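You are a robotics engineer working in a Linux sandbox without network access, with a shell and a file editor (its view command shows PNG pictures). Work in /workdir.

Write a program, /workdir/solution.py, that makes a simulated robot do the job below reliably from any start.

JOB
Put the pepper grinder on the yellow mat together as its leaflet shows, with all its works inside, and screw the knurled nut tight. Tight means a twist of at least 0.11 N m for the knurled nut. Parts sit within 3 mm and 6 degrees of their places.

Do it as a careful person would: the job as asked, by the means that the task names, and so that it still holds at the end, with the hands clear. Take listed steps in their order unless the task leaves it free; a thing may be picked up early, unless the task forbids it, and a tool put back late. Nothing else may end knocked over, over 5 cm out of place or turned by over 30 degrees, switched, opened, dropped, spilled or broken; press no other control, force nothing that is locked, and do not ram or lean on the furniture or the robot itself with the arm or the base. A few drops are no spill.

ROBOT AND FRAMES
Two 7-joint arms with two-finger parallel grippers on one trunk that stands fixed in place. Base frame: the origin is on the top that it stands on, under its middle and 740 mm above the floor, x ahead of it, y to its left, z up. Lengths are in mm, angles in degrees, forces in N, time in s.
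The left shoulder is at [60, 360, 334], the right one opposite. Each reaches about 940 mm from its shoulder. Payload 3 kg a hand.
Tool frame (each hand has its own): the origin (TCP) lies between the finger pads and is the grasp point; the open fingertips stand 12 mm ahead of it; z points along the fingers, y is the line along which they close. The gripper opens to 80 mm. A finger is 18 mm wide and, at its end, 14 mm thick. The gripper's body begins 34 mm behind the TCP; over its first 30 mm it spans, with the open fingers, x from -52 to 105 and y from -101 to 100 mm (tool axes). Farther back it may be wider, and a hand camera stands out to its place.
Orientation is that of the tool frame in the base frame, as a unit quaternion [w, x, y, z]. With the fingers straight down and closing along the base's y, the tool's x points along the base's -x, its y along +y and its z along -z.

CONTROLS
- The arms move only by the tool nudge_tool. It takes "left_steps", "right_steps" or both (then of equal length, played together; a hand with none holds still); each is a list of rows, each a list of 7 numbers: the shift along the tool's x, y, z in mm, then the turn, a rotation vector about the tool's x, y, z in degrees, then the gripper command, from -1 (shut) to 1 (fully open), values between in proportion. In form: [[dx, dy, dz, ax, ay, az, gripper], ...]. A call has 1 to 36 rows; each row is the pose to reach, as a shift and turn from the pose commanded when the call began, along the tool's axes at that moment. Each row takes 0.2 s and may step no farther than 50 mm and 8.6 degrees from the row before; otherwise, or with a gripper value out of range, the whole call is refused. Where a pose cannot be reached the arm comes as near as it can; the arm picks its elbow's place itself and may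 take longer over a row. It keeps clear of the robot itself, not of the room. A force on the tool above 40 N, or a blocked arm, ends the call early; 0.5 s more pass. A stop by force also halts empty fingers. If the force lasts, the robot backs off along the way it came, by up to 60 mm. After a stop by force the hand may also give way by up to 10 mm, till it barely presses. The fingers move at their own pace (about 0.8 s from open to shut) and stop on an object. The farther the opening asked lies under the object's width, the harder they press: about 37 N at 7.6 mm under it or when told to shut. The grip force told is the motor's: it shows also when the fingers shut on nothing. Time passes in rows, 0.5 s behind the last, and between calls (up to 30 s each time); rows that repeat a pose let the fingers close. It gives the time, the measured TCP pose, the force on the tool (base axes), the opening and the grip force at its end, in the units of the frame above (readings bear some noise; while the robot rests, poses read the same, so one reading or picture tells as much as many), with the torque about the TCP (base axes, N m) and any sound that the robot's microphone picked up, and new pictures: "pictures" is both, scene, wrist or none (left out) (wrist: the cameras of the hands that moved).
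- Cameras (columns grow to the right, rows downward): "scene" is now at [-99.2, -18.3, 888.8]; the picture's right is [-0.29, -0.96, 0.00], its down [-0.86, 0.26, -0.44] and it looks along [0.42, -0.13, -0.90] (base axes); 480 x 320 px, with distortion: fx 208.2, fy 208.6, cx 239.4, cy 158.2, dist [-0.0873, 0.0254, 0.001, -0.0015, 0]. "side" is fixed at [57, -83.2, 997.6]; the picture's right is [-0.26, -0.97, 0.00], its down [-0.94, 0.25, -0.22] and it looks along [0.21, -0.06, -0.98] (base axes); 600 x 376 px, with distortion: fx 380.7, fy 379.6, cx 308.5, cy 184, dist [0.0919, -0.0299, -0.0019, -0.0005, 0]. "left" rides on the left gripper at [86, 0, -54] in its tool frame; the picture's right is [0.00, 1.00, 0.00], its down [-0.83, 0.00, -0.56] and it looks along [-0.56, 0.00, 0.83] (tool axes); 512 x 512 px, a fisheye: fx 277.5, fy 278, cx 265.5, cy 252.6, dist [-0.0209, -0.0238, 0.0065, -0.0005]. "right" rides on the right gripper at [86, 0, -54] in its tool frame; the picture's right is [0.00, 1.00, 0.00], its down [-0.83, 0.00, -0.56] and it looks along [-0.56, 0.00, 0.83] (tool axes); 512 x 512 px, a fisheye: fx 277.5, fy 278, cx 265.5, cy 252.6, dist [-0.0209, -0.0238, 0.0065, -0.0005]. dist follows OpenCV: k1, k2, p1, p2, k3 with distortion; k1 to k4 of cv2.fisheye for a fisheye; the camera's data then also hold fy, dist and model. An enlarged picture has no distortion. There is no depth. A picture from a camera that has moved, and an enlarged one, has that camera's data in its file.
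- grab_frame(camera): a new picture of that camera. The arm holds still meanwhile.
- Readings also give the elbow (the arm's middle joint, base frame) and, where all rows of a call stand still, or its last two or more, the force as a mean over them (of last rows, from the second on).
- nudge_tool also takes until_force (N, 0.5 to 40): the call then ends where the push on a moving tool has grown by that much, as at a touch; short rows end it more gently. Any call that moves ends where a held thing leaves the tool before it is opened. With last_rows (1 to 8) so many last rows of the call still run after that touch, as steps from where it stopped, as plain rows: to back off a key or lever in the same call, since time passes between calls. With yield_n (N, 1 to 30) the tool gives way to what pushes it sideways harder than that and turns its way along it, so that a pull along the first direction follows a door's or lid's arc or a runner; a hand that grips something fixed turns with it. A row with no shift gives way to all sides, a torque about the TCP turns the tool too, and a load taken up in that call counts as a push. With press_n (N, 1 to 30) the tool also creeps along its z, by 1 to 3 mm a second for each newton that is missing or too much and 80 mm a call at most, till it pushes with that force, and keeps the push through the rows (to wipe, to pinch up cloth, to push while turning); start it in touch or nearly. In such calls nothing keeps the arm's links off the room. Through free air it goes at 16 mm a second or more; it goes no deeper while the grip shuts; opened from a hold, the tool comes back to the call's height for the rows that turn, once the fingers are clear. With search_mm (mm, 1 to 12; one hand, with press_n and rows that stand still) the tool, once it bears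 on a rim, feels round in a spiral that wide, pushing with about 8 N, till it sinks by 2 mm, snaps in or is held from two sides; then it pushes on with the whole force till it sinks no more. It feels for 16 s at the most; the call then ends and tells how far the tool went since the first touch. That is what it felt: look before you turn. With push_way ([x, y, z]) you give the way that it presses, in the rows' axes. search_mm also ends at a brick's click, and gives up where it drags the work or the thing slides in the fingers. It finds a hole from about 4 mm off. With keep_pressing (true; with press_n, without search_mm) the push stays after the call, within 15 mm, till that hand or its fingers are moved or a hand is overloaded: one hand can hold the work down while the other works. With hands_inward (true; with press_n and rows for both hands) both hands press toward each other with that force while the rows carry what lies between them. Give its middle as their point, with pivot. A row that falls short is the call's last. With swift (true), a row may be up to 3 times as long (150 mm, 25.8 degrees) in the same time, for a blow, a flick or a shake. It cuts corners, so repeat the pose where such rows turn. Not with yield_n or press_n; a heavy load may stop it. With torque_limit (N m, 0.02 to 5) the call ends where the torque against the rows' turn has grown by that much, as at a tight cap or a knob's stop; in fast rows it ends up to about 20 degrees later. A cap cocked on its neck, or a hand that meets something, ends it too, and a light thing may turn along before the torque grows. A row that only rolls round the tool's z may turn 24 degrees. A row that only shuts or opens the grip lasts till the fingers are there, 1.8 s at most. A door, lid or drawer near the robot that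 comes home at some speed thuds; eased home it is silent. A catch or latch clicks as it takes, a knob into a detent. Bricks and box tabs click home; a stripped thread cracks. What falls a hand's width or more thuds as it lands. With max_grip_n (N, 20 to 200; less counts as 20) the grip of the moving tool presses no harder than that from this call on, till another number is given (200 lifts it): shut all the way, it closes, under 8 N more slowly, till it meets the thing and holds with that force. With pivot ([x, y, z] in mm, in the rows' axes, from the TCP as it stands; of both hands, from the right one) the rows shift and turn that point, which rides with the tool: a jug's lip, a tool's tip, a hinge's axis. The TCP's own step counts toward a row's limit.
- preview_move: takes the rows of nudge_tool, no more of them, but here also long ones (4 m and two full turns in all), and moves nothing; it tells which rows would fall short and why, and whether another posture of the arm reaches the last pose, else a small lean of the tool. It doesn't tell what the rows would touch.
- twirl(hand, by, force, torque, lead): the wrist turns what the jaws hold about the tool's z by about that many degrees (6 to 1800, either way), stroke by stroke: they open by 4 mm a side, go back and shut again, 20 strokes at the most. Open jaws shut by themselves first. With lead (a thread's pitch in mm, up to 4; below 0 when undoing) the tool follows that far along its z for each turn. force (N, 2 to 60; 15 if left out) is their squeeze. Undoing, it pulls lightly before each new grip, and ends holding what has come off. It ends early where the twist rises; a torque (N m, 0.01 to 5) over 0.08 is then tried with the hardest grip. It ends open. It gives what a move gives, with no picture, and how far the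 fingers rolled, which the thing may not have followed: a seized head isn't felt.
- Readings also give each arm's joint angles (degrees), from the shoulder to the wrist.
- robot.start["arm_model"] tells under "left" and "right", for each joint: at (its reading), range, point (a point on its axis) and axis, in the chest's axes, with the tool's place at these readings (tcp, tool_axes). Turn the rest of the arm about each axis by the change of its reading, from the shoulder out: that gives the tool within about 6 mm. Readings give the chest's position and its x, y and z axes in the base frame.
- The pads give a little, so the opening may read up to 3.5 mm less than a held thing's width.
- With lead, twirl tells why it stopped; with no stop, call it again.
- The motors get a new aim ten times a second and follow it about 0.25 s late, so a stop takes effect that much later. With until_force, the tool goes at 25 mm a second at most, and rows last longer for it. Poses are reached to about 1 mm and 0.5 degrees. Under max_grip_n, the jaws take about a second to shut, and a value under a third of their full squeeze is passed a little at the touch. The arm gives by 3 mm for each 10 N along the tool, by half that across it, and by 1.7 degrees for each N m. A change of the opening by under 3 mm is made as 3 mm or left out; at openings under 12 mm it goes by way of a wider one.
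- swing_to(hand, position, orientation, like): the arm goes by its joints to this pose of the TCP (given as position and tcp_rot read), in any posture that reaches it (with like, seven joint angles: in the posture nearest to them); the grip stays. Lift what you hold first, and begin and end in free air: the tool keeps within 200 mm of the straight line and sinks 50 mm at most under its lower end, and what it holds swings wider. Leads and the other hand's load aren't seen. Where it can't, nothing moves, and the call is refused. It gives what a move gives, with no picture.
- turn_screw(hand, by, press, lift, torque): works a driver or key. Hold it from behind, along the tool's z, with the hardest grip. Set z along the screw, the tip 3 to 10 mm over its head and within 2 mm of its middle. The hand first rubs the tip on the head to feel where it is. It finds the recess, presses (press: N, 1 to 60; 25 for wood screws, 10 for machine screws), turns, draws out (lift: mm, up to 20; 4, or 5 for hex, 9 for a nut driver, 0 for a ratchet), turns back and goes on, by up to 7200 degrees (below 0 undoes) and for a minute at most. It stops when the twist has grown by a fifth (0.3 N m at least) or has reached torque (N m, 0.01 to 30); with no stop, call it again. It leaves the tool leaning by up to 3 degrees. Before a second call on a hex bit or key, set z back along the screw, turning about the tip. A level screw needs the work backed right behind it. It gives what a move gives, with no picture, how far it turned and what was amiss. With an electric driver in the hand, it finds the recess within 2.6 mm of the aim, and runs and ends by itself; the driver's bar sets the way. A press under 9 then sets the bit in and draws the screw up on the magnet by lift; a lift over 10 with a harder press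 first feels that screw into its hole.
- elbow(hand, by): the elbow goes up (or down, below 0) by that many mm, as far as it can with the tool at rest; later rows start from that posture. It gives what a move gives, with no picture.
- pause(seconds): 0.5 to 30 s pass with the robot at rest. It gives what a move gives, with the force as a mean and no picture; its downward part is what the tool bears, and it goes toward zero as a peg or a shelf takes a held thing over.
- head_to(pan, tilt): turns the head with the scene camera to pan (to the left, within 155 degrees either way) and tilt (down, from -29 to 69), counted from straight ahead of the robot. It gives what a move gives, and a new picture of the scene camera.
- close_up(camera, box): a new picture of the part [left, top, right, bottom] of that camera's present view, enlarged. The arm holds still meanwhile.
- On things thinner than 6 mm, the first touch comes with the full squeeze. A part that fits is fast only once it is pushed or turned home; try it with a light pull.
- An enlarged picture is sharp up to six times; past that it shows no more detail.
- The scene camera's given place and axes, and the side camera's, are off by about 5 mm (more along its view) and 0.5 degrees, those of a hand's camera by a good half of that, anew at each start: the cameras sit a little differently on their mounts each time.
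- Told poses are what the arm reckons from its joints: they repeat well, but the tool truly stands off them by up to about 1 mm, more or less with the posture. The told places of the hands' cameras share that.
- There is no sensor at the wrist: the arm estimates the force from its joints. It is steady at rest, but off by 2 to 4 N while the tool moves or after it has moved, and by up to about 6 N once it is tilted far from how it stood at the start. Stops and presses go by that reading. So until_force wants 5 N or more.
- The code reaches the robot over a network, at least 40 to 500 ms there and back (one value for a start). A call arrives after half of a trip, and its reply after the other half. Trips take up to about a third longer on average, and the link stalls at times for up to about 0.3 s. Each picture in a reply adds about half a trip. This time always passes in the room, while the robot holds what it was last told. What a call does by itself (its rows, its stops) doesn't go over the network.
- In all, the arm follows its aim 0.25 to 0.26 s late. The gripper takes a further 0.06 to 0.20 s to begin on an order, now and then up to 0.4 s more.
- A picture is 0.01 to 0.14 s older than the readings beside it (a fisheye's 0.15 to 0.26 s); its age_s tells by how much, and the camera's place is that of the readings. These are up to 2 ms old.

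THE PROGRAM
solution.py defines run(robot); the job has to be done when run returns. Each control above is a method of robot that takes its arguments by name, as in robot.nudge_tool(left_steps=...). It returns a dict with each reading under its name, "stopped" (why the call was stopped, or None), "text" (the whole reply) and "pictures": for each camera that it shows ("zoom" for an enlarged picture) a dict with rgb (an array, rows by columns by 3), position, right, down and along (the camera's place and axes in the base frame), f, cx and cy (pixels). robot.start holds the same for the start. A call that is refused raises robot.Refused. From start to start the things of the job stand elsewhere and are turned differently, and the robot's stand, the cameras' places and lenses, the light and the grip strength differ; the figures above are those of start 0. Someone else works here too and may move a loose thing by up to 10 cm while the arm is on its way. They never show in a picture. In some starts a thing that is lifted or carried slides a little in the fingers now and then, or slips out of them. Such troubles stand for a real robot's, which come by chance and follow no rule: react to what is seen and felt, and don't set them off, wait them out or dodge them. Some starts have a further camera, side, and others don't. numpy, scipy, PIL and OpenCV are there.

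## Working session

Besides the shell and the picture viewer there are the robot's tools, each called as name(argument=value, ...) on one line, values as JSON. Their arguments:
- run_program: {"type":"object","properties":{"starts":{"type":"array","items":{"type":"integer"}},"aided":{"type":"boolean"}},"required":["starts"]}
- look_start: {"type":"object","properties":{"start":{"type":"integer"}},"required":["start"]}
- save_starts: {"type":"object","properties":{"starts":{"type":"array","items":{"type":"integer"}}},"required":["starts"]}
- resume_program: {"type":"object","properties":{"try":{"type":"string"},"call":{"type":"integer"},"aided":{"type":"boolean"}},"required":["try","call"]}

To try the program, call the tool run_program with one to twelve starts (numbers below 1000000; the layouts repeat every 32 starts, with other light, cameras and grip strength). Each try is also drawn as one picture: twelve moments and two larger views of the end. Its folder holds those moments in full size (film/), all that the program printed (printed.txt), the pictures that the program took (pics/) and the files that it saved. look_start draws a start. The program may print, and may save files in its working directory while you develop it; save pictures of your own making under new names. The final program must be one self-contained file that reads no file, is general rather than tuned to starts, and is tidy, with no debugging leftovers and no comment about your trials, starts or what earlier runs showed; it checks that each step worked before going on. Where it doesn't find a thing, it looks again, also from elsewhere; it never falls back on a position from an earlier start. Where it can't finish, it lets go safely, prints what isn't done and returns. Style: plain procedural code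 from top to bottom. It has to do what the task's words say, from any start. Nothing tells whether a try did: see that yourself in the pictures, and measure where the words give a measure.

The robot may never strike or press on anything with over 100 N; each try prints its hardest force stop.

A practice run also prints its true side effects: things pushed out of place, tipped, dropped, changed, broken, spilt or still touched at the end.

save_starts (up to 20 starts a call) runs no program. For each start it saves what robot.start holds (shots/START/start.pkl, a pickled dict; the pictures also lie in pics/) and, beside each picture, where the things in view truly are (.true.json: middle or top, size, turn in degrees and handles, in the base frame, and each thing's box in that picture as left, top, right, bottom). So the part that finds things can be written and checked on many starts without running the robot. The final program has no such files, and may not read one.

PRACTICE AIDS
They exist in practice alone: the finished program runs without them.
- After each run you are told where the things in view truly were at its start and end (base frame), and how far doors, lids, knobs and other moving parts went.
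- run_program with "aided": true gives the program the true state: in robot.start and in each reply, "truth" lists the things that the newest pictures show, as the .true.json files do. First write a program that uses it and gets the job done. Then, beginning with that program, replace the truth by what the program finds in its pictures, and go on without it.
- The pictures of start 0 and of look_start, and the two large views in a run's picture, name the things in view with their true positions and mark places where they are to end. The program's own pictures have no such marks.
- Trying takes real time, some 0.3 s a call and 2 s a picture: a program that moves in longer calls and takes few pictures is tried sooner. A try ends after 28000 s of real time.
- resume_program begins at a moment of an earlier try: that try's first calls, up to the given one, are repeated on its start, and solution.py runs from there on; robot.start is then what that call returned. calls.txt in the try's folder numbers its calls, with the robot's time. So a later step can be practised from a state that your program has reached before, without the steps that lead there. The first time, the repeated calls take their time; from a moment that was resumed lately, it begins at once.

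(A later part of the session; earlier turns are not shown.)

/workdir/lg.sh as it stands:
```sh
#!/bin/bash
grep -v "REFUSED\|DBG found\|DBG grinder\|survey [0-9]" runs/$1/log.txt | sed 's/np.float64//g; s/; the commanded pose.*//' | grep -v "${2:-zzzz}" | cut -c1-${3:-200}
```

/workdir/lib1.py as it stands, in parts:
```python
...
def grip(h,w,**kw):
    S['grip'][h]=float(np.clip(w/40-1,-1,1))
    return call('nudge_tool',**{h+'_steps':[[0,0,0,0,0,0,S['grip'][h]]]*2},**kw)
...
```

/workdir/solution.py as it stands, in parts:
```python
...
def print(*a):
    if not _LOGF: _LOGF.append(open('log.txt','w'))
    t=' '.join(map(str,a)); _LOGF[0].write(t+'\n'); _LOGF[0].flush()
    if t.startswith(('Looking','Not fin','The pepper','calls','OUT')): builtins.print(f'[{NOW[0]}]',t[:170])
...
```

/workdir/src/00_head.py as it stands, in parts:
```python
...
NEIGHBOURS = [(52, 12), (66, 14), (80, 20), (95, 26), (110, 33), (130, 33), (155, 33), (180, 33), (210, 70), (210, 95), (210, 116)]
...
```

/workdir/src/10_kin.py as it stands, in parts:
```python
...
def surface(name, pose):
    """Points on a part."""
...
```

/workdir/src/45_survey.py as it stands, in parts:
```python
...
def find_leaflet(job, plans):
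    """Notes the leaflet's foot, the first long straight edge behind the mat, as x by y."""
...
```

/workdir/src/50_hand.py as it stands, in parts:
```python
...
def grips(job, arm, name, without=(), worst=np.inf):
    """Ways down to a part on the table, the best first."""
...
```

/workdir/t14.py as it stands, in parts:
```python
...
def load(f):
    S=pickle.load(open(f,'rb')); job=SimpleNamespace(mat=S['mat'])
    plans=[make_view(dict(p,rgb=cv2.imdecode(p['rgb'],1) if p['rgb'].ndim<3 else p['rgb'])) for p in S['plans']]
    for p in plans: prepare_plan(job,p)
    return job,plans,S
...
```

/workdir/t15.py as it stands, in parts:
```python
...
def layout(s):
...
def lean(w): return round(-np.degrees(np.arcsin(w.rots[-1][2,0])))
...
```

```bash
cd /workdir && ls runs/050_start41 runs/050_start46 && ./lg.sh 050_start41 "enter #" 220 | tail -30; echo ------; ./lg.sh 050_start46 "enter #" 220 | tail -30
```

```text
runs/050_start41:
calls.txt
film
film.png
log.pkl
log.txt
pics
printed.txt
solution.py
survey1.pkl
survey2.pkl
survey3.pkl
survey4.pkl

runs/050_start46:
calls.txt
film
film.png
log.pkl
log.txt
pics
printed.txt
solution.py
survey1.pkl
survey2.pkl
survey3.pkl
  [44] fit 5 check_load spindle [ 409.65 -161.44   39.4    -1.16   -0.51   35.47] d [ 0.07 -0.41  0.64 -1.16 -0.51  2.  ] found [0.36] T [ 410. -162.  117.  132.    1.]
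  [44] fit 6 check_load spindle [ 409.67 -161.51   35.65   -1.03   -0.31   35.57] d [ 0.08 -0.48  0.89 -1.03 -0.31  2.1 ] found [0.33] T [ 410. -162.  117.  132.    1.]
  [44] fit 7 check_load spindle [ 409.69 -161.56   31.63   -1.64   -0.72   35.42] d [ 0.1  -0.53  0.87 -1.64 -0.72  1.95] found [0.27] T [ 410. -162.  117.  132.    1.]
  [44] fit 8 check_load spindle [ 409.69 -161.65   27.58   -2.13   -0.96   34.34] d [ 0.11 -0.62  0.82 -2.13 -0.96  0.87] found [0.26] T [ 410. -162.  117.  132.    1.]
  [44] fit 9 check_load spindle [ 409.74 -161.66   23.56   -1.74   -0.8    33.14] d [ 0.16 -0.63  0.8  -1.74 -0.8  -0.33] found [0.22] T [ 410. -162.  117.  132.    1.]
  [44] fit 10 check_load spindle [ 409.81 -161.8    19.02   -0.99   -0.25   33.37] d [ 0.23 -0.77  0.26 -0.99 -0.25 -0.1 ] found [0.17] T [ 410. -162.  117.  132.    1.]
  [44] fit 11 check_load spindle [ 409.88 -161.87   14.91   -0.71   -0.12   33.44] d [ 0.3  -0.84  0.15 -0.71 -0.12 -0.03] found [0.17] T [ 410. -162.  117.  132.    1.]
  [46] >> nudge_tool ["stopped in row 6 (right hand): the force on the tool changed by as much as was asked
  [63] fit 12 calibrate spindle [ 410.67 -161.79    0.3     0.     -0.     42.25] d [ 0.38 -0.87  0.    0.   -0.    4.77] found [0.85 0.92 0.84] T [ 410. -162.   67.  132.    0.]
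DBG mount [ 1.39 -0.4   4.83 -0.    0.27  0.17]
  [68] fit 13 take cone [ 326.65 -157.87    0.33   -0.     -0.     63.68] d [-0.02  1.14  0.04 -0.   -0.   63.59] found [0.52] T [ 327. -159.    9.  154.    0.]
DBG examined cone [ 326.91 -158.44   -0.41   -0.      0.    -23.73] [0.38 0.35 0.5  0.29] [ 327. -159.    9.  154.    0.]
  [88] fit 14 take cone [ 326.54 -158.31   -0.47   -0.     -0.    -25.46] d [-0.37  0.13 -0.06 -0.   -0.   -1.73] found [0.47] T [ 327. -159.    9.  154.    0.]
  [89] !! truth moved spring [ 267. -145.   10. -165.    0.] -> [ 255. -127.   10. -166.    0.]
  [90] !! truth moved spring [ 255. -127.   10. -166.    0.] -> [ 235.  -95.   10. -165.    0.]
  [94] fit 15 check_load cone [ 326.59 -158.6   200.75   -0.16   -0.4   -25.67] d [-0.2   0.39  0.62 -0.16 -0.4  -0.22] found [0.45] T [ 327. -160.  209.  154.    0.]
  [94] fit 16 check_load cone [ 328.5  -160.    198.34    0.28   -0.07  -25.58] d [ 1.71 -1.01  3.21  0.28 -0.07 -0.13] found [0.41] T [ 327. -160.  209.  154.    0.]
  [94] fit 17 check_load cone [ 327.49 -159.59  192.35   -0.15    0.59  -25.42] d [ 0.7  -0.59  1.22 -0.15  0.59  0.04] found [0.18] T [ 327. -160.  209.  154.    0.]
  [94] fit 18 check_load cone [ 326.66 -160.28  188.24    0.37   -0.06  -25.76] d [-0.14 -1.29  1.11  0.37 -0.06 -0.31] found [0.17] T [ 327. -160.  209.  154.    0.]
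  [95] >> swing_to ['heard: thud', 'stopped (right hand): the held thing left the tool
Looking round again: the cone slipped out of the fingers.
  survey spindle [ 410.65 -161.95    0.29    0.     -0.     43.2 ] [0.7  0.72] T [ 411. -163.   67.  132.    0.]
  survey spindle [ 410.9  -162.24    0.29    0.     -0.     33.78] [0.65 0.8 ] T [ 411. -163.   67.  132.    0.]
  survey spindle [ 410.84 -162.13    0.29    0.     -0.     35.35] [0.69 0.71] T [ 411. -163.   67.  132.    0.]
  [181] fit 19 calibrate spindle [ 411.04 -161.88    0.29    0.     -0.     42.14] d [ 0.2   0.25 -0.    0.   -0.    6.78] found [0.78 0.87 0.8 ] T [ 411. -163.   67.  132.    0.]
DBG mount [ 1.29 -0.58  4.94 -0.02  0.27  0.11]
  [187] fit 20 look_at_spindle spindle [ 410.91 -162.11    0.17    0.      0.     42.32] d [-0.14 -0.23 -0.13  0.    0.   -0.3 ] found [0.94] T [ 411. -163.   67.  132.    0.]
  [188] fit 21 is_seated cone [ 410.86 -162.06    5.36   -0.12   -0.09   42.03] d [-0.05  0.05 -0.52 -0.12 -0.09 -0.29] found [0.09] T [ 392. -158.   21. -178.   45.]
Not finished: the cone is nowhere to be seen. Not fitted: cone, ring, spring, body, bush, head, nut.
calls 190 cpu 86.445877524
------
  [148] fit 18 check_load ring [ 438.99 -169.78  148.93   -0.01    0.04   61.48] d [-0.17 -0.28  0.14 -0.01  0.04  0.66] found [0.88] T [ 439. -169.  158.  117.    1.]
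DBG insert (0, 0, 0) depth 51.47517220061478 of 51.500000000000014 [ 0.7 -0.2  0.4]
  [159] fit 19 look_at_spindle spindle [ 465.99 -199.99    0.26   -0.     -0.     72.17] d [-0.55  0.16 -0.04 -0.   -0.    0.25] found [0.89] T [ 466. -200.   67.  -18.    0.]
  [160] fit 20 is_seated ring [ 466.23 -200.38    5.79    0.34    0.65   72.08] d [ 0.24 -0.39  0.02  0.34  0.65 -0.08] found [0.87] T [ 467. -200.   15.  117.    0.]
  [165] fit 21 take spring [ 285.63 -269.49   -0.21   -0.      0.     -0.18] d [ 0.67  0.21 -0.01  0.    0.   -0.28] found [0.69] T [ 285. -269.   10.  138.    0.]
  [166] enter: none of 0
  [166] enter: none of 0
  [166] enter: none of 0
DBG examined spring [ 285.63 -269.47   -0.23   -0.      0.     -1.65] [0.69] [ 285. -269.   10.  138.    0.]
  [170] fit 22 take spring [ 284.99 -269.41   -0.13   -0.     -0.     -2.06] d [-0.64  0.06  0.1  -0.   -0.   -0.41] found [0.76] T [ 285. -269.   10.  138.    0.]
  [176] fit 23 check_load spring [ 389.39 -228.1   223.72   12.23  -30.27   -1.97] d [-0.15 -0.86  0.64  0.38 -0.7   0.1 ] found [0.62] T [ 385. -230.  232.  134.   32.]
  [176] fit 24 check_load spring [ 391.03 -225.01  221.11   13.48  -29.69   -0.47] d [ 1.49  2.23  3.03  1.63 -0.12  1.59] found [0.62] T [ 385. -230.  232.  134.   32.]
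  [176] fit 25 check_load spring [ 391.46 -226.04  218.35   10.79  -29.45   -3.02] d [ 1.92  1.21  4.27 -1.05  0.12 -0.96] found [0.37] T [ 385. -230.  232.  134.   32.]
  [176] fit 26 check_load spring [ 392.55 -228.92  210.8    13.14  -28.76   -0.66] d [ 3.01 -1.67  0.72  1.29  0.81  1.4 ] found [0.12] T [ 385. -230.  232.  134.   32.]
  [183] fit 27 look_at_spindle spindle [ 466.53 -199.92    0.77    0.      0.03   72.29] d [0.54 0.07 0.47 0.   0.03 0.12] found [0.86 0.9 ] T [ 466. -200.   67.  -18.    0.]
  [184] fit 28 check_load spring [ 436.65 -172.88  149.35    0.37    0.22   18.15] d [-0.31 -0.22  0.29  0.37  0.22  0.11] found [0.62] T [ 437. -172.  158.  158.    1.]
  [184] fit 29 check_load spring [ 435.74 -170.4   145.21    0.82    0.82   17.82] d [-1.23  2.26  1.15  0.82  0.82 -0.21] found [0.6] T [ 437. -172.  158.  158.    1.]
  [184] fit 30 check_load spring [ 435.15 -169.64  141.58    0.92    0.43   18.13] d [-1.82  3.02  1.52  0.92  0.43  0.1 ] found [0.44] T [ 437. -172.  158.  158.    1.]
  [184] fit 31 check_load spring [ 435.47 -171.97  136.67   -1.25    0.06   18.05] d [-1.5   0.69  0.6  -1.25  0.06  0.01] found [0.36] T [ 437. -172.  158.  158.    1.]
DBG insert (0, 0, 0) depth 50.707677321897876 of 50.49999974520003 [ 0.  -0.9  0.9]
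  [195] fit 32 look_at_spindle spindle [ 466.38 -200.08    0.39    0.      0.     72.25] d [-0.15 -0.16  0.09  0.    0.   -0.03] found [0.89] T [ 466. -200.   67.  -18.    0.]
  [196] fit 33 is_seated spring [ 466.16 -200.21   22.14   -0.12   -0.51   72.26] d [-0.22 -0.13 -0.75 -0.12 -0.51  0.  ] found [0.7] T [ 466. -200.   33.  162.    0.]
  [201] fit 34 take body [464.57 -73.74   0.25  -0.     0.    -0.22] d [-0.11  1.04 -0.04 -0.    0.   -0.16] found [0.93] T [465. -74.  43.  87.   0.]
  [206] >> nudge_tool ['heard: thud', 'stopped in row 5 (right hand): the held thing left the tool
Looking round again: the body slipped out of the fingers.
  [231] enter: none of 0
  [231] enter: none of 0
  [231] enter: none of 0
Not finished: the body is out of reach. Not fitted: body, bush, head, nut.
calls 232 cpu 74.034710682
```

View /workdir/runs/050_start46/film.png

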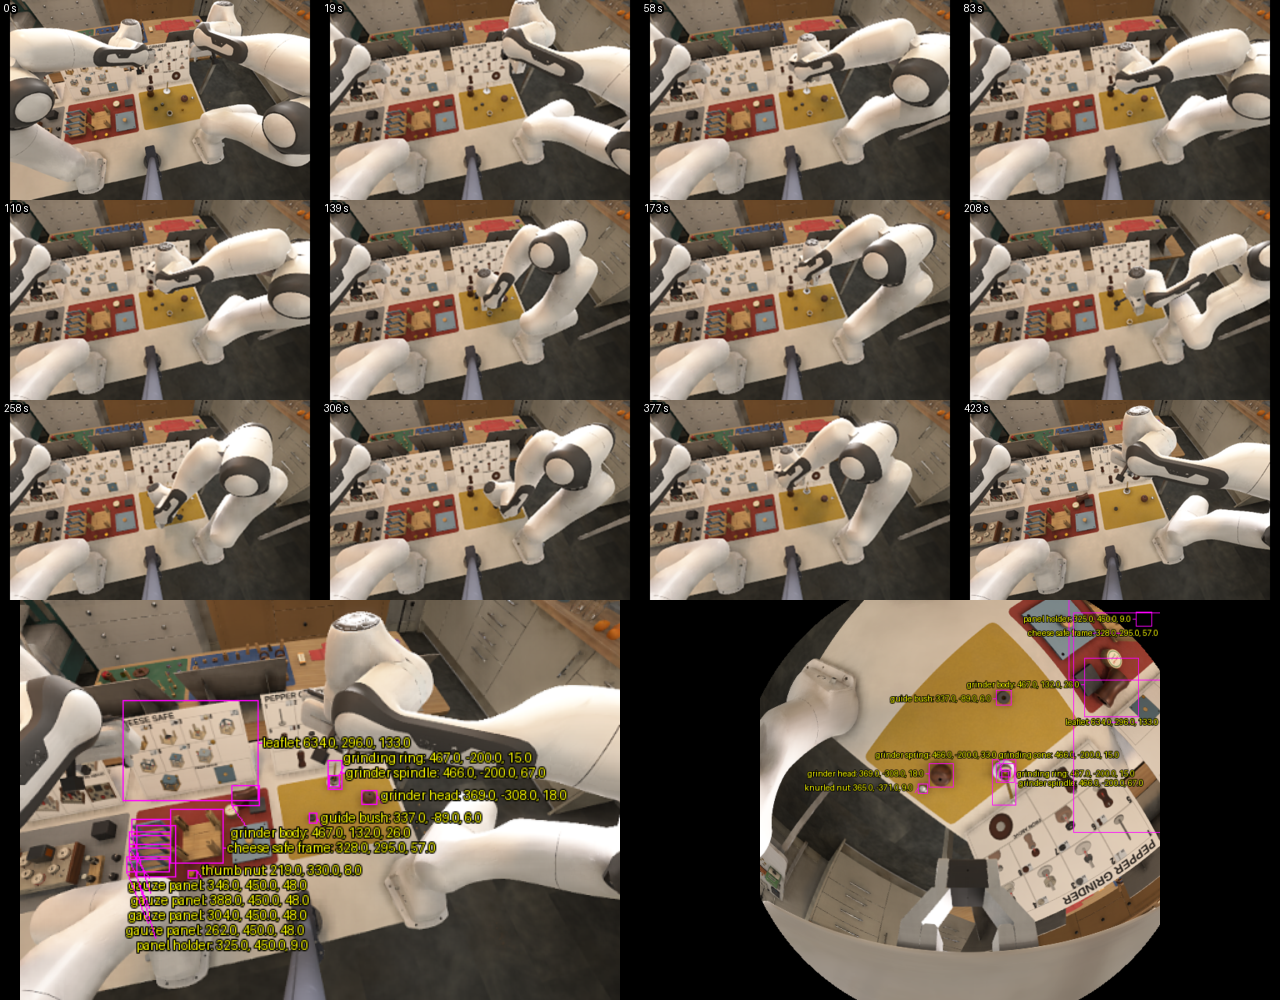

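```bash
cd /workdir && cat t17.py t14.py shows.py dev.py; ls runs/050_start46/pics | tail -30
```

```text
from t15 import *
import dev
rng=np.random.default_rng(int(sys.argv[1])); tally={}
base={}
for s in range(16):
    job,arm=layout(s); settle(job,arm); base[s]=dict(job.places)
class Did(Exception): pass
def _enter(job,arm,ways):
    if ways: raise Did('push' if hasattr(ways[0],'frees') else 'take' if hasattr(ways[0],'grip') else 'drag', getattr(ways[0],'frees',''))
    return False
dev.enter=_enter
for it in range(int(sys.argv[2])):
    s=rng.integers(16); job,arm=layout(s); job.places={k:v.copy() for k,v in base[s].items()}
    name=str(rng.choice(list(SHAPES))); order=list(SHAPES); job.done=order[:max(1,order.index(name))]; move_grinder(job,job.places['spindle'])
    origin=job.places.pop(name)[:2]; sp=base[s]['spindle'][:2]
    if name=='spindle': origin=np.array([230,-300.])
    tilt=rng.choice(SHAPES[name]['rests'][:1]+SHAPES[name]['rests'][1:2]*3+SHAPES[name]['rests'][2:])
    for _ in range(200):
        place=origin+(sp-origin)*rng.choice([0,0,rng.uniform()])+rng.normal(0,55,2)
        pose=resting_pose(name,place,tilt,rng.uniform(0,360),0); pts=surface(name,pose)
        if np.linalg.norm(pts[:,None]-obstacles(job),axis=2).min()>5 and gap_to_leaflet(job,pts).min()>-3 and place[1]>job.mat[:,1].min()-10 and np.linalg.norm(pts[:,:2]-arm.shoulder[:2],axis=1).min()>88 and all(np.linalg.norm(place-p[:2])>size_of(n)[0] for n,p in job.places.items()): break
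    job.places[name]=pose; t0=time.time(); w=grips(job,arm,name)
    if w: res='good' if tilt==0 or w[0].grip.cost<9 else 'poor'
    else:
        try: clear_way_to(job,arm,name)
        except Did as e: res=' '.join(map(str,e.args))
        except GiveUp: res='DEAD'
        print(s,res,name,tilt,place.round(),'mat y %.0f'%(place[1]-job.mat[:,1].mean()),'yaw %.0f'%heading(turn_of(pose[3:])[:,2]),'spindle',(sp-place).round(),'leaf %.0f'%gap_to_leaflet(job,pts).min(),'%.0fs'%(time.time()-t0),flush=True)
    tally[(bool(tilt>0),res)]=tally.get((bool(tilt>0),res),0)+1
print(tally)
from dev import *
import json
def leaflet(s):
    for f in glob.glob(f'shots/{s%32}/pics/*.true.json'):
        j=json.load(open(f)); j=j if isinstance(j,list) else j.get('things',j)
        for t in j:
            if t['name']=='leaflet' and t['centre'][1]<-100: return t['centre'],t['yaw']
def load(f):
    S=pickle.load(open(f,'rb')); job=SimpleNamespace(mat=S['mat'])
    plans=[make_view(dict(p,rgb=cv2.imdecode(p['rgb'],1) if p['rgb'].ndim<3 else p['rgb'])) for p in S['plans']]
    for p in plans: prepare_plan(job,p)
    return job,plans,S
if __name__=='__main__':
  ims=[]
  for f in sorted(glob.glob('runs/0[23]*/survey1.pkl')):
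    s=int(f.split('start')[1].split('/')[0])
    try: job,plans,S=load(f)
    except Exception as e: continue
    c,yaw=leaflet(s); ym=job.mat[:,1].mean(); sl=-np.tan(np.radians(yaw+90))
    xt=c[0]-96.5/np.cos(np.radians(yaw+90))+sl*(ym-c[1]-(-96.5*np.sin(np.radians(yaw+90)))*0)
    xs,slopes,ys=job.mat[:,0].max()+np.arange(8,80.),np.arange(-0.1,0.101,0.005),np.arange(-160,161,4.)
    pts=np.stack(np.broadcast_arrays(xs[:,None,None]+slopes[:,None]*ys,ym+ys,0.),-1)
    sc=0
    for p in plans:
        px=(project(p,np.zeros(6),pts)/2).astype(int); sc=sc+p.edges[4][np.clip(px[...,1],0,599),px[...,0]].mean(2)/2
    prof=sc.max(1); k=np.flatnonzero(prof>0.6*prof.max())[0]; k+=prof[k:k+4].argmax()
    print(f[5:-12],'true %.0f %.3f'%(xt,sl),'mat',job.mat[:,0].max(),'found %.0f %.3f'%(xs[k],slopes[sc[k].argmax()]),'sc %.2f max %.2f'%(prof[k],prof.max()),'before %.2f'%prof[:max(1,k-8)].max())
from t14 import *
ims=[]
for f in sys.argv[2:]:
    job,plans,S=load(f); n=sys.argv[1]; T=S['truth'][n]; print(f,T,S['places'].get(n))
    for p in plans:
        c=project(p,np.zeros(6),np.array([*T[:3]])).astype(int); r=int(os.environ.get('R',120))
        im=np.pad(p.rgb,((r,r),(r,r),(0,0)))[c[1]:c[1]+2*r,c[0]:c[0]+2*r].astype('u1'); ims.append(cv2.resize(im,(512,512),interpolation=cv2.INTER_CUBIC))
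sheet(ims,4,400)
import glob,pickle,time,sys,os
for _f in sorted(glob.glob('/workdir/src/[0-8]*.py')): exec(compile(open(_f).read(),_f,'exec'))
np.set_printoptions(precision=2,suppress=True,linewidth=170)
def draw(name,pose,view,mount,shift=(0,0),gam=0.75,label=None,**kw):
    im=(255*(view.rgb/255)**gam).astype('u1').copy()
    pts,n=edges(name,pose,view,mount,**kw)
    if len(pts):
      px=project(view,mount,pts@turn_of(pose[3:]).T+pose[:3])+shift
      miss,sure=find_edges(view,px,n,3)
      for p,m,s in zip(px,miss,sure):
        cv2.circle(im,(int(p[0]*16),int(p[1]*16)),20,(0,255,0) if s>0.5 and abs(m)<2 else (255,0,0),-1,cv2.LINE_AA,4)
    if label: cv2.putText(im,label,(5,22),0,0.7,(255,0,255),2)
    return im
def sheet(ims,cols,size=None,out='/workdir/m.png'):
    if size: ims=[cv2.resize(i,(size,size*i.shape[0]//i.shape[1]),interpolation=cv2.INTER_AREA) for i in ims]
    ims=list(ims)+[ims[0]*0]*(-len(ims)%cols)
    cv2.imwrite(out,np.vstack([np.hstack(ims[i:i+cols]) for i in range(0,len(ims),cols)])[...,::-1])
250_zoom.json
250_zoom.png
251_zoom.json
251_zoom.png
252_zoom.json
252_zoom.png
253_zoom.json
253_zoom.png
254_zoom.json
254_zoom.png
258_right.json
258_right.png
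259_zoom.json
259_zoom.png
260_zoom.json
260_zoom.png
261_zoom.json
261_zoom.png
262_zoom.json
262_zoom.png
263_zoom.json
263_zoom.png
264_zoom.json
264_zoom.png
265_zoom.json
265_zoom.png
266_zoom.json
266_zoom.png
267_zoom.json
267_zoom.png
```

```bash
cd /workdir && R=260 python3 shows.py body runs/050_start46/survey2.pkl runs/050_start46/survey3.pkl; cat t15.py | head -40; python3 - <<'E'
import json,glob
seen={}
for s in range(16):
    for f in glob.glob(f'/workdir/shots/{s}/pics/*.true.json'):
        j=json.load(open(f)); j=j if isinstance(j,list) else j.get('things',j)
        for t in j:
            seen.setdefault(s,{})[t['name']]=(t['centre'],t.get('size'))
for s in range(16):
    print(s,[(n,c,z) for n,(c,z) in seen[s].items() if -30<c[1]<300 and 'grind' not in n])
E
```

```text
runs/050_start46/survey2.pkl [465. -74.  43.  87.   0.] [464.68 -74.78   0.29  -0.     0.    -0.06]
runs/050_start46/survey3.pkl [467. 132.  26.  14.  92.] [457.04 172.47  28.23  89.7   20.43 -77.17]
# offline: dead ends after a part has come to rest somewhere
from dev import *
import json
from t14 import leaflet
N={'grinder spindle':'spindle','grinding cone':'cone','grinding ring':'ring','grinder spring':'spring','grinder body':'body','guide bush':'bush','grinder head':'head','knurled nut':'nut'}
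def layout(s):
    st=pickle.load(open(f'shots/{s}/start.pkl','rb')); job=make_job(SimpleNamespace(start=st)); arm=job.arms['right']
    for f in glob.glob(f'shots/{s}/pics/*.true.json'):
        j=json.load(open(f)); j=j if isinstance(j,list) else j.get('things',j)
        for t in j:
            if t['name'] in N: job.places[N[t['name']]]=np.array([*t['centre'][:2],MAT,0,0,t['yaw']],float)
    m=mat_outline([st['pictures']['scene']]); ym=round((m[:,1].mean())/100)*100+3
    job.mat=np.array([[202,ym-214],[500,ym-214],[500,ym+214],[202,ym+214]],np.float32)
    c,yaw=leaflet(s); sl=-np.tan(np.radians(yaw+90)); job.leaflet=[sl,c[0]-96.5-3-sl*c[1]]
    return job,arm
def lean(w): return round(-np.degrees(np.arcsin(w.rots[-1][2,0])))
def settle(job,arm):
    if 'spindle' in job.places and handiness(job,arm,'spindle',job.places['spindle'][None])[0]<=0:
        sp=free_spots(job,arm,'spindle')[0]; job.places['spindle'][:2]=sp[:2]; return True
if __name__=='__main__':
  for s in range(16):
    job,arm=layout(s)
    if 'spindle' not in job.places: print(s,'no spindle'); continue
    old=job.places['spindle'][:2].copy(); g=grips(job,arm,'spindle'); mv=settle(job,arm); row=[]
    for n in SEAT:
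        if n in job.places:
            w=grips(job,arm,n); row.append(f'{n} '+('--' if not w else f'{lean(w[0])}/{w[0].cost:.0f}/{len(w)}'))
        job.done.append(n); move_grinder(job,job.places['spindle'])
    print(s,old,'->' ,job.places['spindle'][:2] if mv else '',len(g),row,flush=True)
0 [('leaflet', [634.0, 295.0, 133.0], [420.0, 193.0, 265.0]), ('cheese slate', [425.0, 95.0, 7.0], [56.0, 56.0, 13.0]), ('goat cheese box', [425.0, 180.0, 14.0], [48.0, 48.0, 28.0]), ('cheese safe roof', [290.0, 132.0, 16.0], [128.0, 128.0, 32.0])]
1 [('leaflet', [951.0, 105.0, 133.0], [420.0, 193.0, 265.0]), ('cheese slate', [425.0, 95.0, 7.0], [56.0, 56.0, 13.0]), ('goat cheese box', [425.0, 180.0, 14.0], [48.0, 48.0, 28.0])]
2 [('leaflet', [951.0, 5.0, 133.0], [420.0, 193.0, 265.0]), ('cheese slate', [425.0, -5.0, 7.0], [56.0, 56.0, 13.0]), ('goat cheese box', [425.0, 80.0, 14.0], [48.0, 48.0, 28.0]), ('cheese safe roof', [290.0, 32.0, 16.0], [128.0, 128.0, 32.0])]
3 [('leaflet', [634.0, 295.0, 133.0], [420.0, 193.0, 265.0]), ('cheese slate', [425.0, 95.0, 7.0], [56.0, 56.0, 13.0]), ('goat cheese box', [425.0, 180.0, 14.0], [48.0, 48.0, 28.0])]
4 [('leaflet', [951.0, 105.0, 133.0], [420.0, 193.0, 265.0]), ('cheese slate', [425.0, 95.0, 7.0], [56.0, 56.0, 13.0]), ('goat cheese box', [425.0, 180.0, 14.0], [48.0, 48.0, 28.0])]
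5 [('leaflet', [951.0, 105.0, 133.0], [420.0, 193.0, 265.0]), ('cheese slate', [425.0, 95.0, 7.0], [56.0, 56.0, 13.0]), ('goat cheese box', [425.0, 180.0, 14.0], [48.0, 48.0, 28.0])]
6 [('leaflet', [634.0, 295.0, 133.0], [420.0, 193.0, 265.0]), ('cheese slate', [425.0, 95.0, 7.0], [56.0, 56.0, 13.0]), ('goat cheese box', [425.0, 180.0, 14.0], [48.0, 48.0, 28.0])]
7 [('leaflet', [951.0, 105.0, 133.0], [420.0, 193.0, 265.0]), ('cheese slate', [425.0, 95.0, 7.0], [56.0, 56.0, 13.0]), ('goat cheese box', [425.0, 180.0, 14.0], [48.0, 48.0, 28.0]), ('cheese safe roof', [290.0, 132.0, 16.0], [128.0, 128.0, 32.0]), ('cheese safe frame', [328.0, 295.0, 57.0], [128.0, 128.0, 114.0])]
8 [('gauze panel', [304.0, 150.0, 48.0], [95.0, 7.0, 85.0]), ('cheese safe frame', [328.0, -5.0, 57.0], [128.0, 128.0, 114.0])]
9 [('cheese slate', [425.0, 95.0, 7.0], [56.0, 56.0, 13.0]), ('goat cheese box', [425.0, 180.0, 14.0], [48.0, 48.0, 28.0])]
10 [('leaflet', [951.0, 105.0, 133.0], [420.0, 193.0, 265.0]), ('cheese slate', [425.0, 95.0, 7.0], [56.0, 56.0, 13.0]), ('goat cheese box', [425.0, 180.0, 14.0], [48.0, 48.0, 28.0])]
11 [('cheese slate', [425.0, -5.0, 7.0], [56.0, 56.0, 13.0]), ('goat cheese box', [425.0, 80.0, 14.0], [48.0, 48.0, 28.0]), ('cheese safe roof', [290.0, 32.0, 16.0], [128.0, 128.0, 32.0])]
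12 [('leaflet', [634.0, 295.0, 133.0], [420.0, 193.0, 265.0]), ('cheese slate', [425.0, 95.0, 7.0], [56.0, 56.0, 13.0]), ('goat cheese box', [425.0, 180.0, 14.0], [48.0, 48.0, 28.0]), ('cheese safe roof', [290.0, 132.0, 16.0], [128.0, 128.0, 32.0]), ('cheese safe frame', [328.0, 295.0, 57.0], [128.0, 128.0, 114.0])]
13 [('goat cheese box', [425.0, -20.0, 14.0], [48.0, 48.0, 28.0]), ('cheese safe frame', [328.0, 95.0, 57.0], [128.0, 128.0, 114.0]), ('gauze panel', [388.0, 250.0, 48.0], [95.0, 7.0, 85.0])]
14 [('cheese slate', [425.0, 95.0, 7.0], [56.0, 56.0, 13.0]), ('goat cheese box', [425.0, 180.0, 14.0], [48.0, 48.0, 28.0])]
15 [('goat cheese box', [425.0, -20.0, 14.0], [48.0, 48.0, 28.0]), ('cheese safe frame', [328.0, 95.0, 57.0], [128.0, 128.0, 114.0])]
```

View /workdir/m.png

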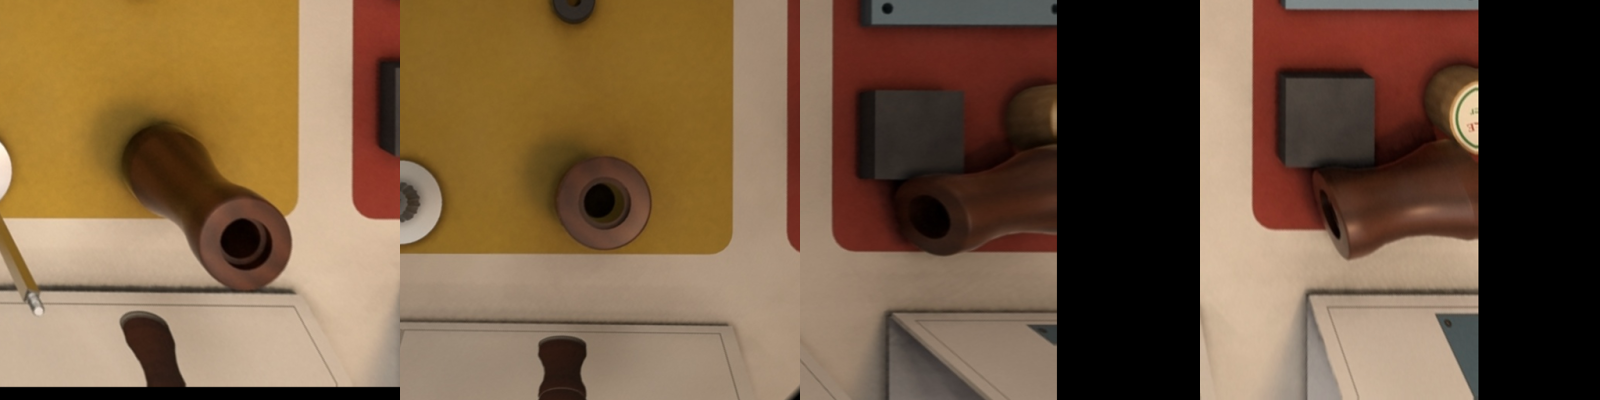

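```bash
cd /workdir && cat > t26.py <<'E'
from t15 import *
import dev,t14
job,arm=layout(14)
S=pickle.load(open('runs/050_start46/survey3.pkl','rb'))
j2,plans,_=t14.load('runs/050_start46/survey3.pkl'); find_leaflet(j2,plans); job.leaflet=j2.leaflet; job.mat=S['mat']; job.places=dict(S['places']); job.done=S['done']
print(job.leaflet,job.mat)
def show(ws):
    print(len(ws),[(lean(w),round(w.grip.cost,1),round(w.cost,1),round(w.gap),round(float(np.degrees(np.arcsin(w.rots[-1][2,1]))))) for w in ws[:8]])
show(grips(job,arm,'body'))
for R in (30,40,50,70,400):
    def obstacles(job, without=()):
        inward = -np.sign(job.mat[:, 1].mean())
        edge, rows = (job.mat[:, 1] * inward).max(), np.arange(job.mat[:, 0].min() + 15, job.mat[:, 0].max() - 30, 14)
        others = np.array([[x, (edge + off) * inward, height] for off, height in NEIGHBOURS for x in rows])
        for name,pose in job.places.items():
            others = others[np.linalg.norm(others[:,None, :2] - surface(name,pose)[::5,:2], axis=2).min(1) > R]
        return np.vstack([others] + [surface(name, pose) for name, pose in job.places.items() if name not in without])
    globals()['obstacles']=obstacles; dev.obstacles=obstacles
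    print(R); show(grips(job,arm,'body'))
E
python3 t26.py
```

```text
[np.float64(0.011451612903225928), np.float64(540.4329032258065)] [[ 200. -416.]
 [ 500. -416.]
 [ 500.    8.]
 [ 200.    8.]]
0 []
30
0 []
40
5 [(20, 6.2, np.float64(13.9), 4, -12), (10, 9.2, np.float64(15.7), 5, -12), (-10, 18.4, np.float64(23.1), 7, -12), (-12, 17.3, np.float64(25.1), 5, 12), (0, 24.6, np.float64(32.2), 6, 12)]
50
16 [(36, 6.1, np.float64(12.0), 10, -24), (32, 6.5, np.float64(12.5), 10, -24), (26, 7.5, np.float64(13.6), 10, -24), (20, 6.2, np.float64(13.9), 4, -12), (10, 9.2, np.float64(14.2), 7, -12), (18, 9.2, np.float64(15.1), 10, -24), (-34, 9.7, np.float64(15.7), 10, 24), (-43, 7.5, np.float64(16.4), 5, 24)]
70
16 [(36, 6.1, np.float64(12.0), 10, -24), (32, 6.5, np.float64(12.5), 10, -24), (26, 7.5, np.float64(13.5), 10, -24), (20, 6.2, np.float64(13.9), 4, -12), (10, 9.2, np.float64(14.2), 7, -12), (18, 9.2, np.float64(14.9), 10, -24), (-34, 9.7, np.float64(15.7), 10, 24), (-43, 7.5, np.float64(16.4), 5, 24)]
400
19 [(32, 6.5, np.float64(9.7), 23, -24), (36, 6.1, np.float64(9.8), 17, -24), (26, 7.5, np.float64(10.6), 25, -24), (18, 9.2, np.float64(12.0), 25, -24), (-34, 9.7, np.float64(13.0), 20, 24), (20, 6.2, np.float64(13.9), 4, -12), (9, 12.2, np.float64(14.2), 25, -24), (10, 9.2, np.float64(14.2), 7, -12)]
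```

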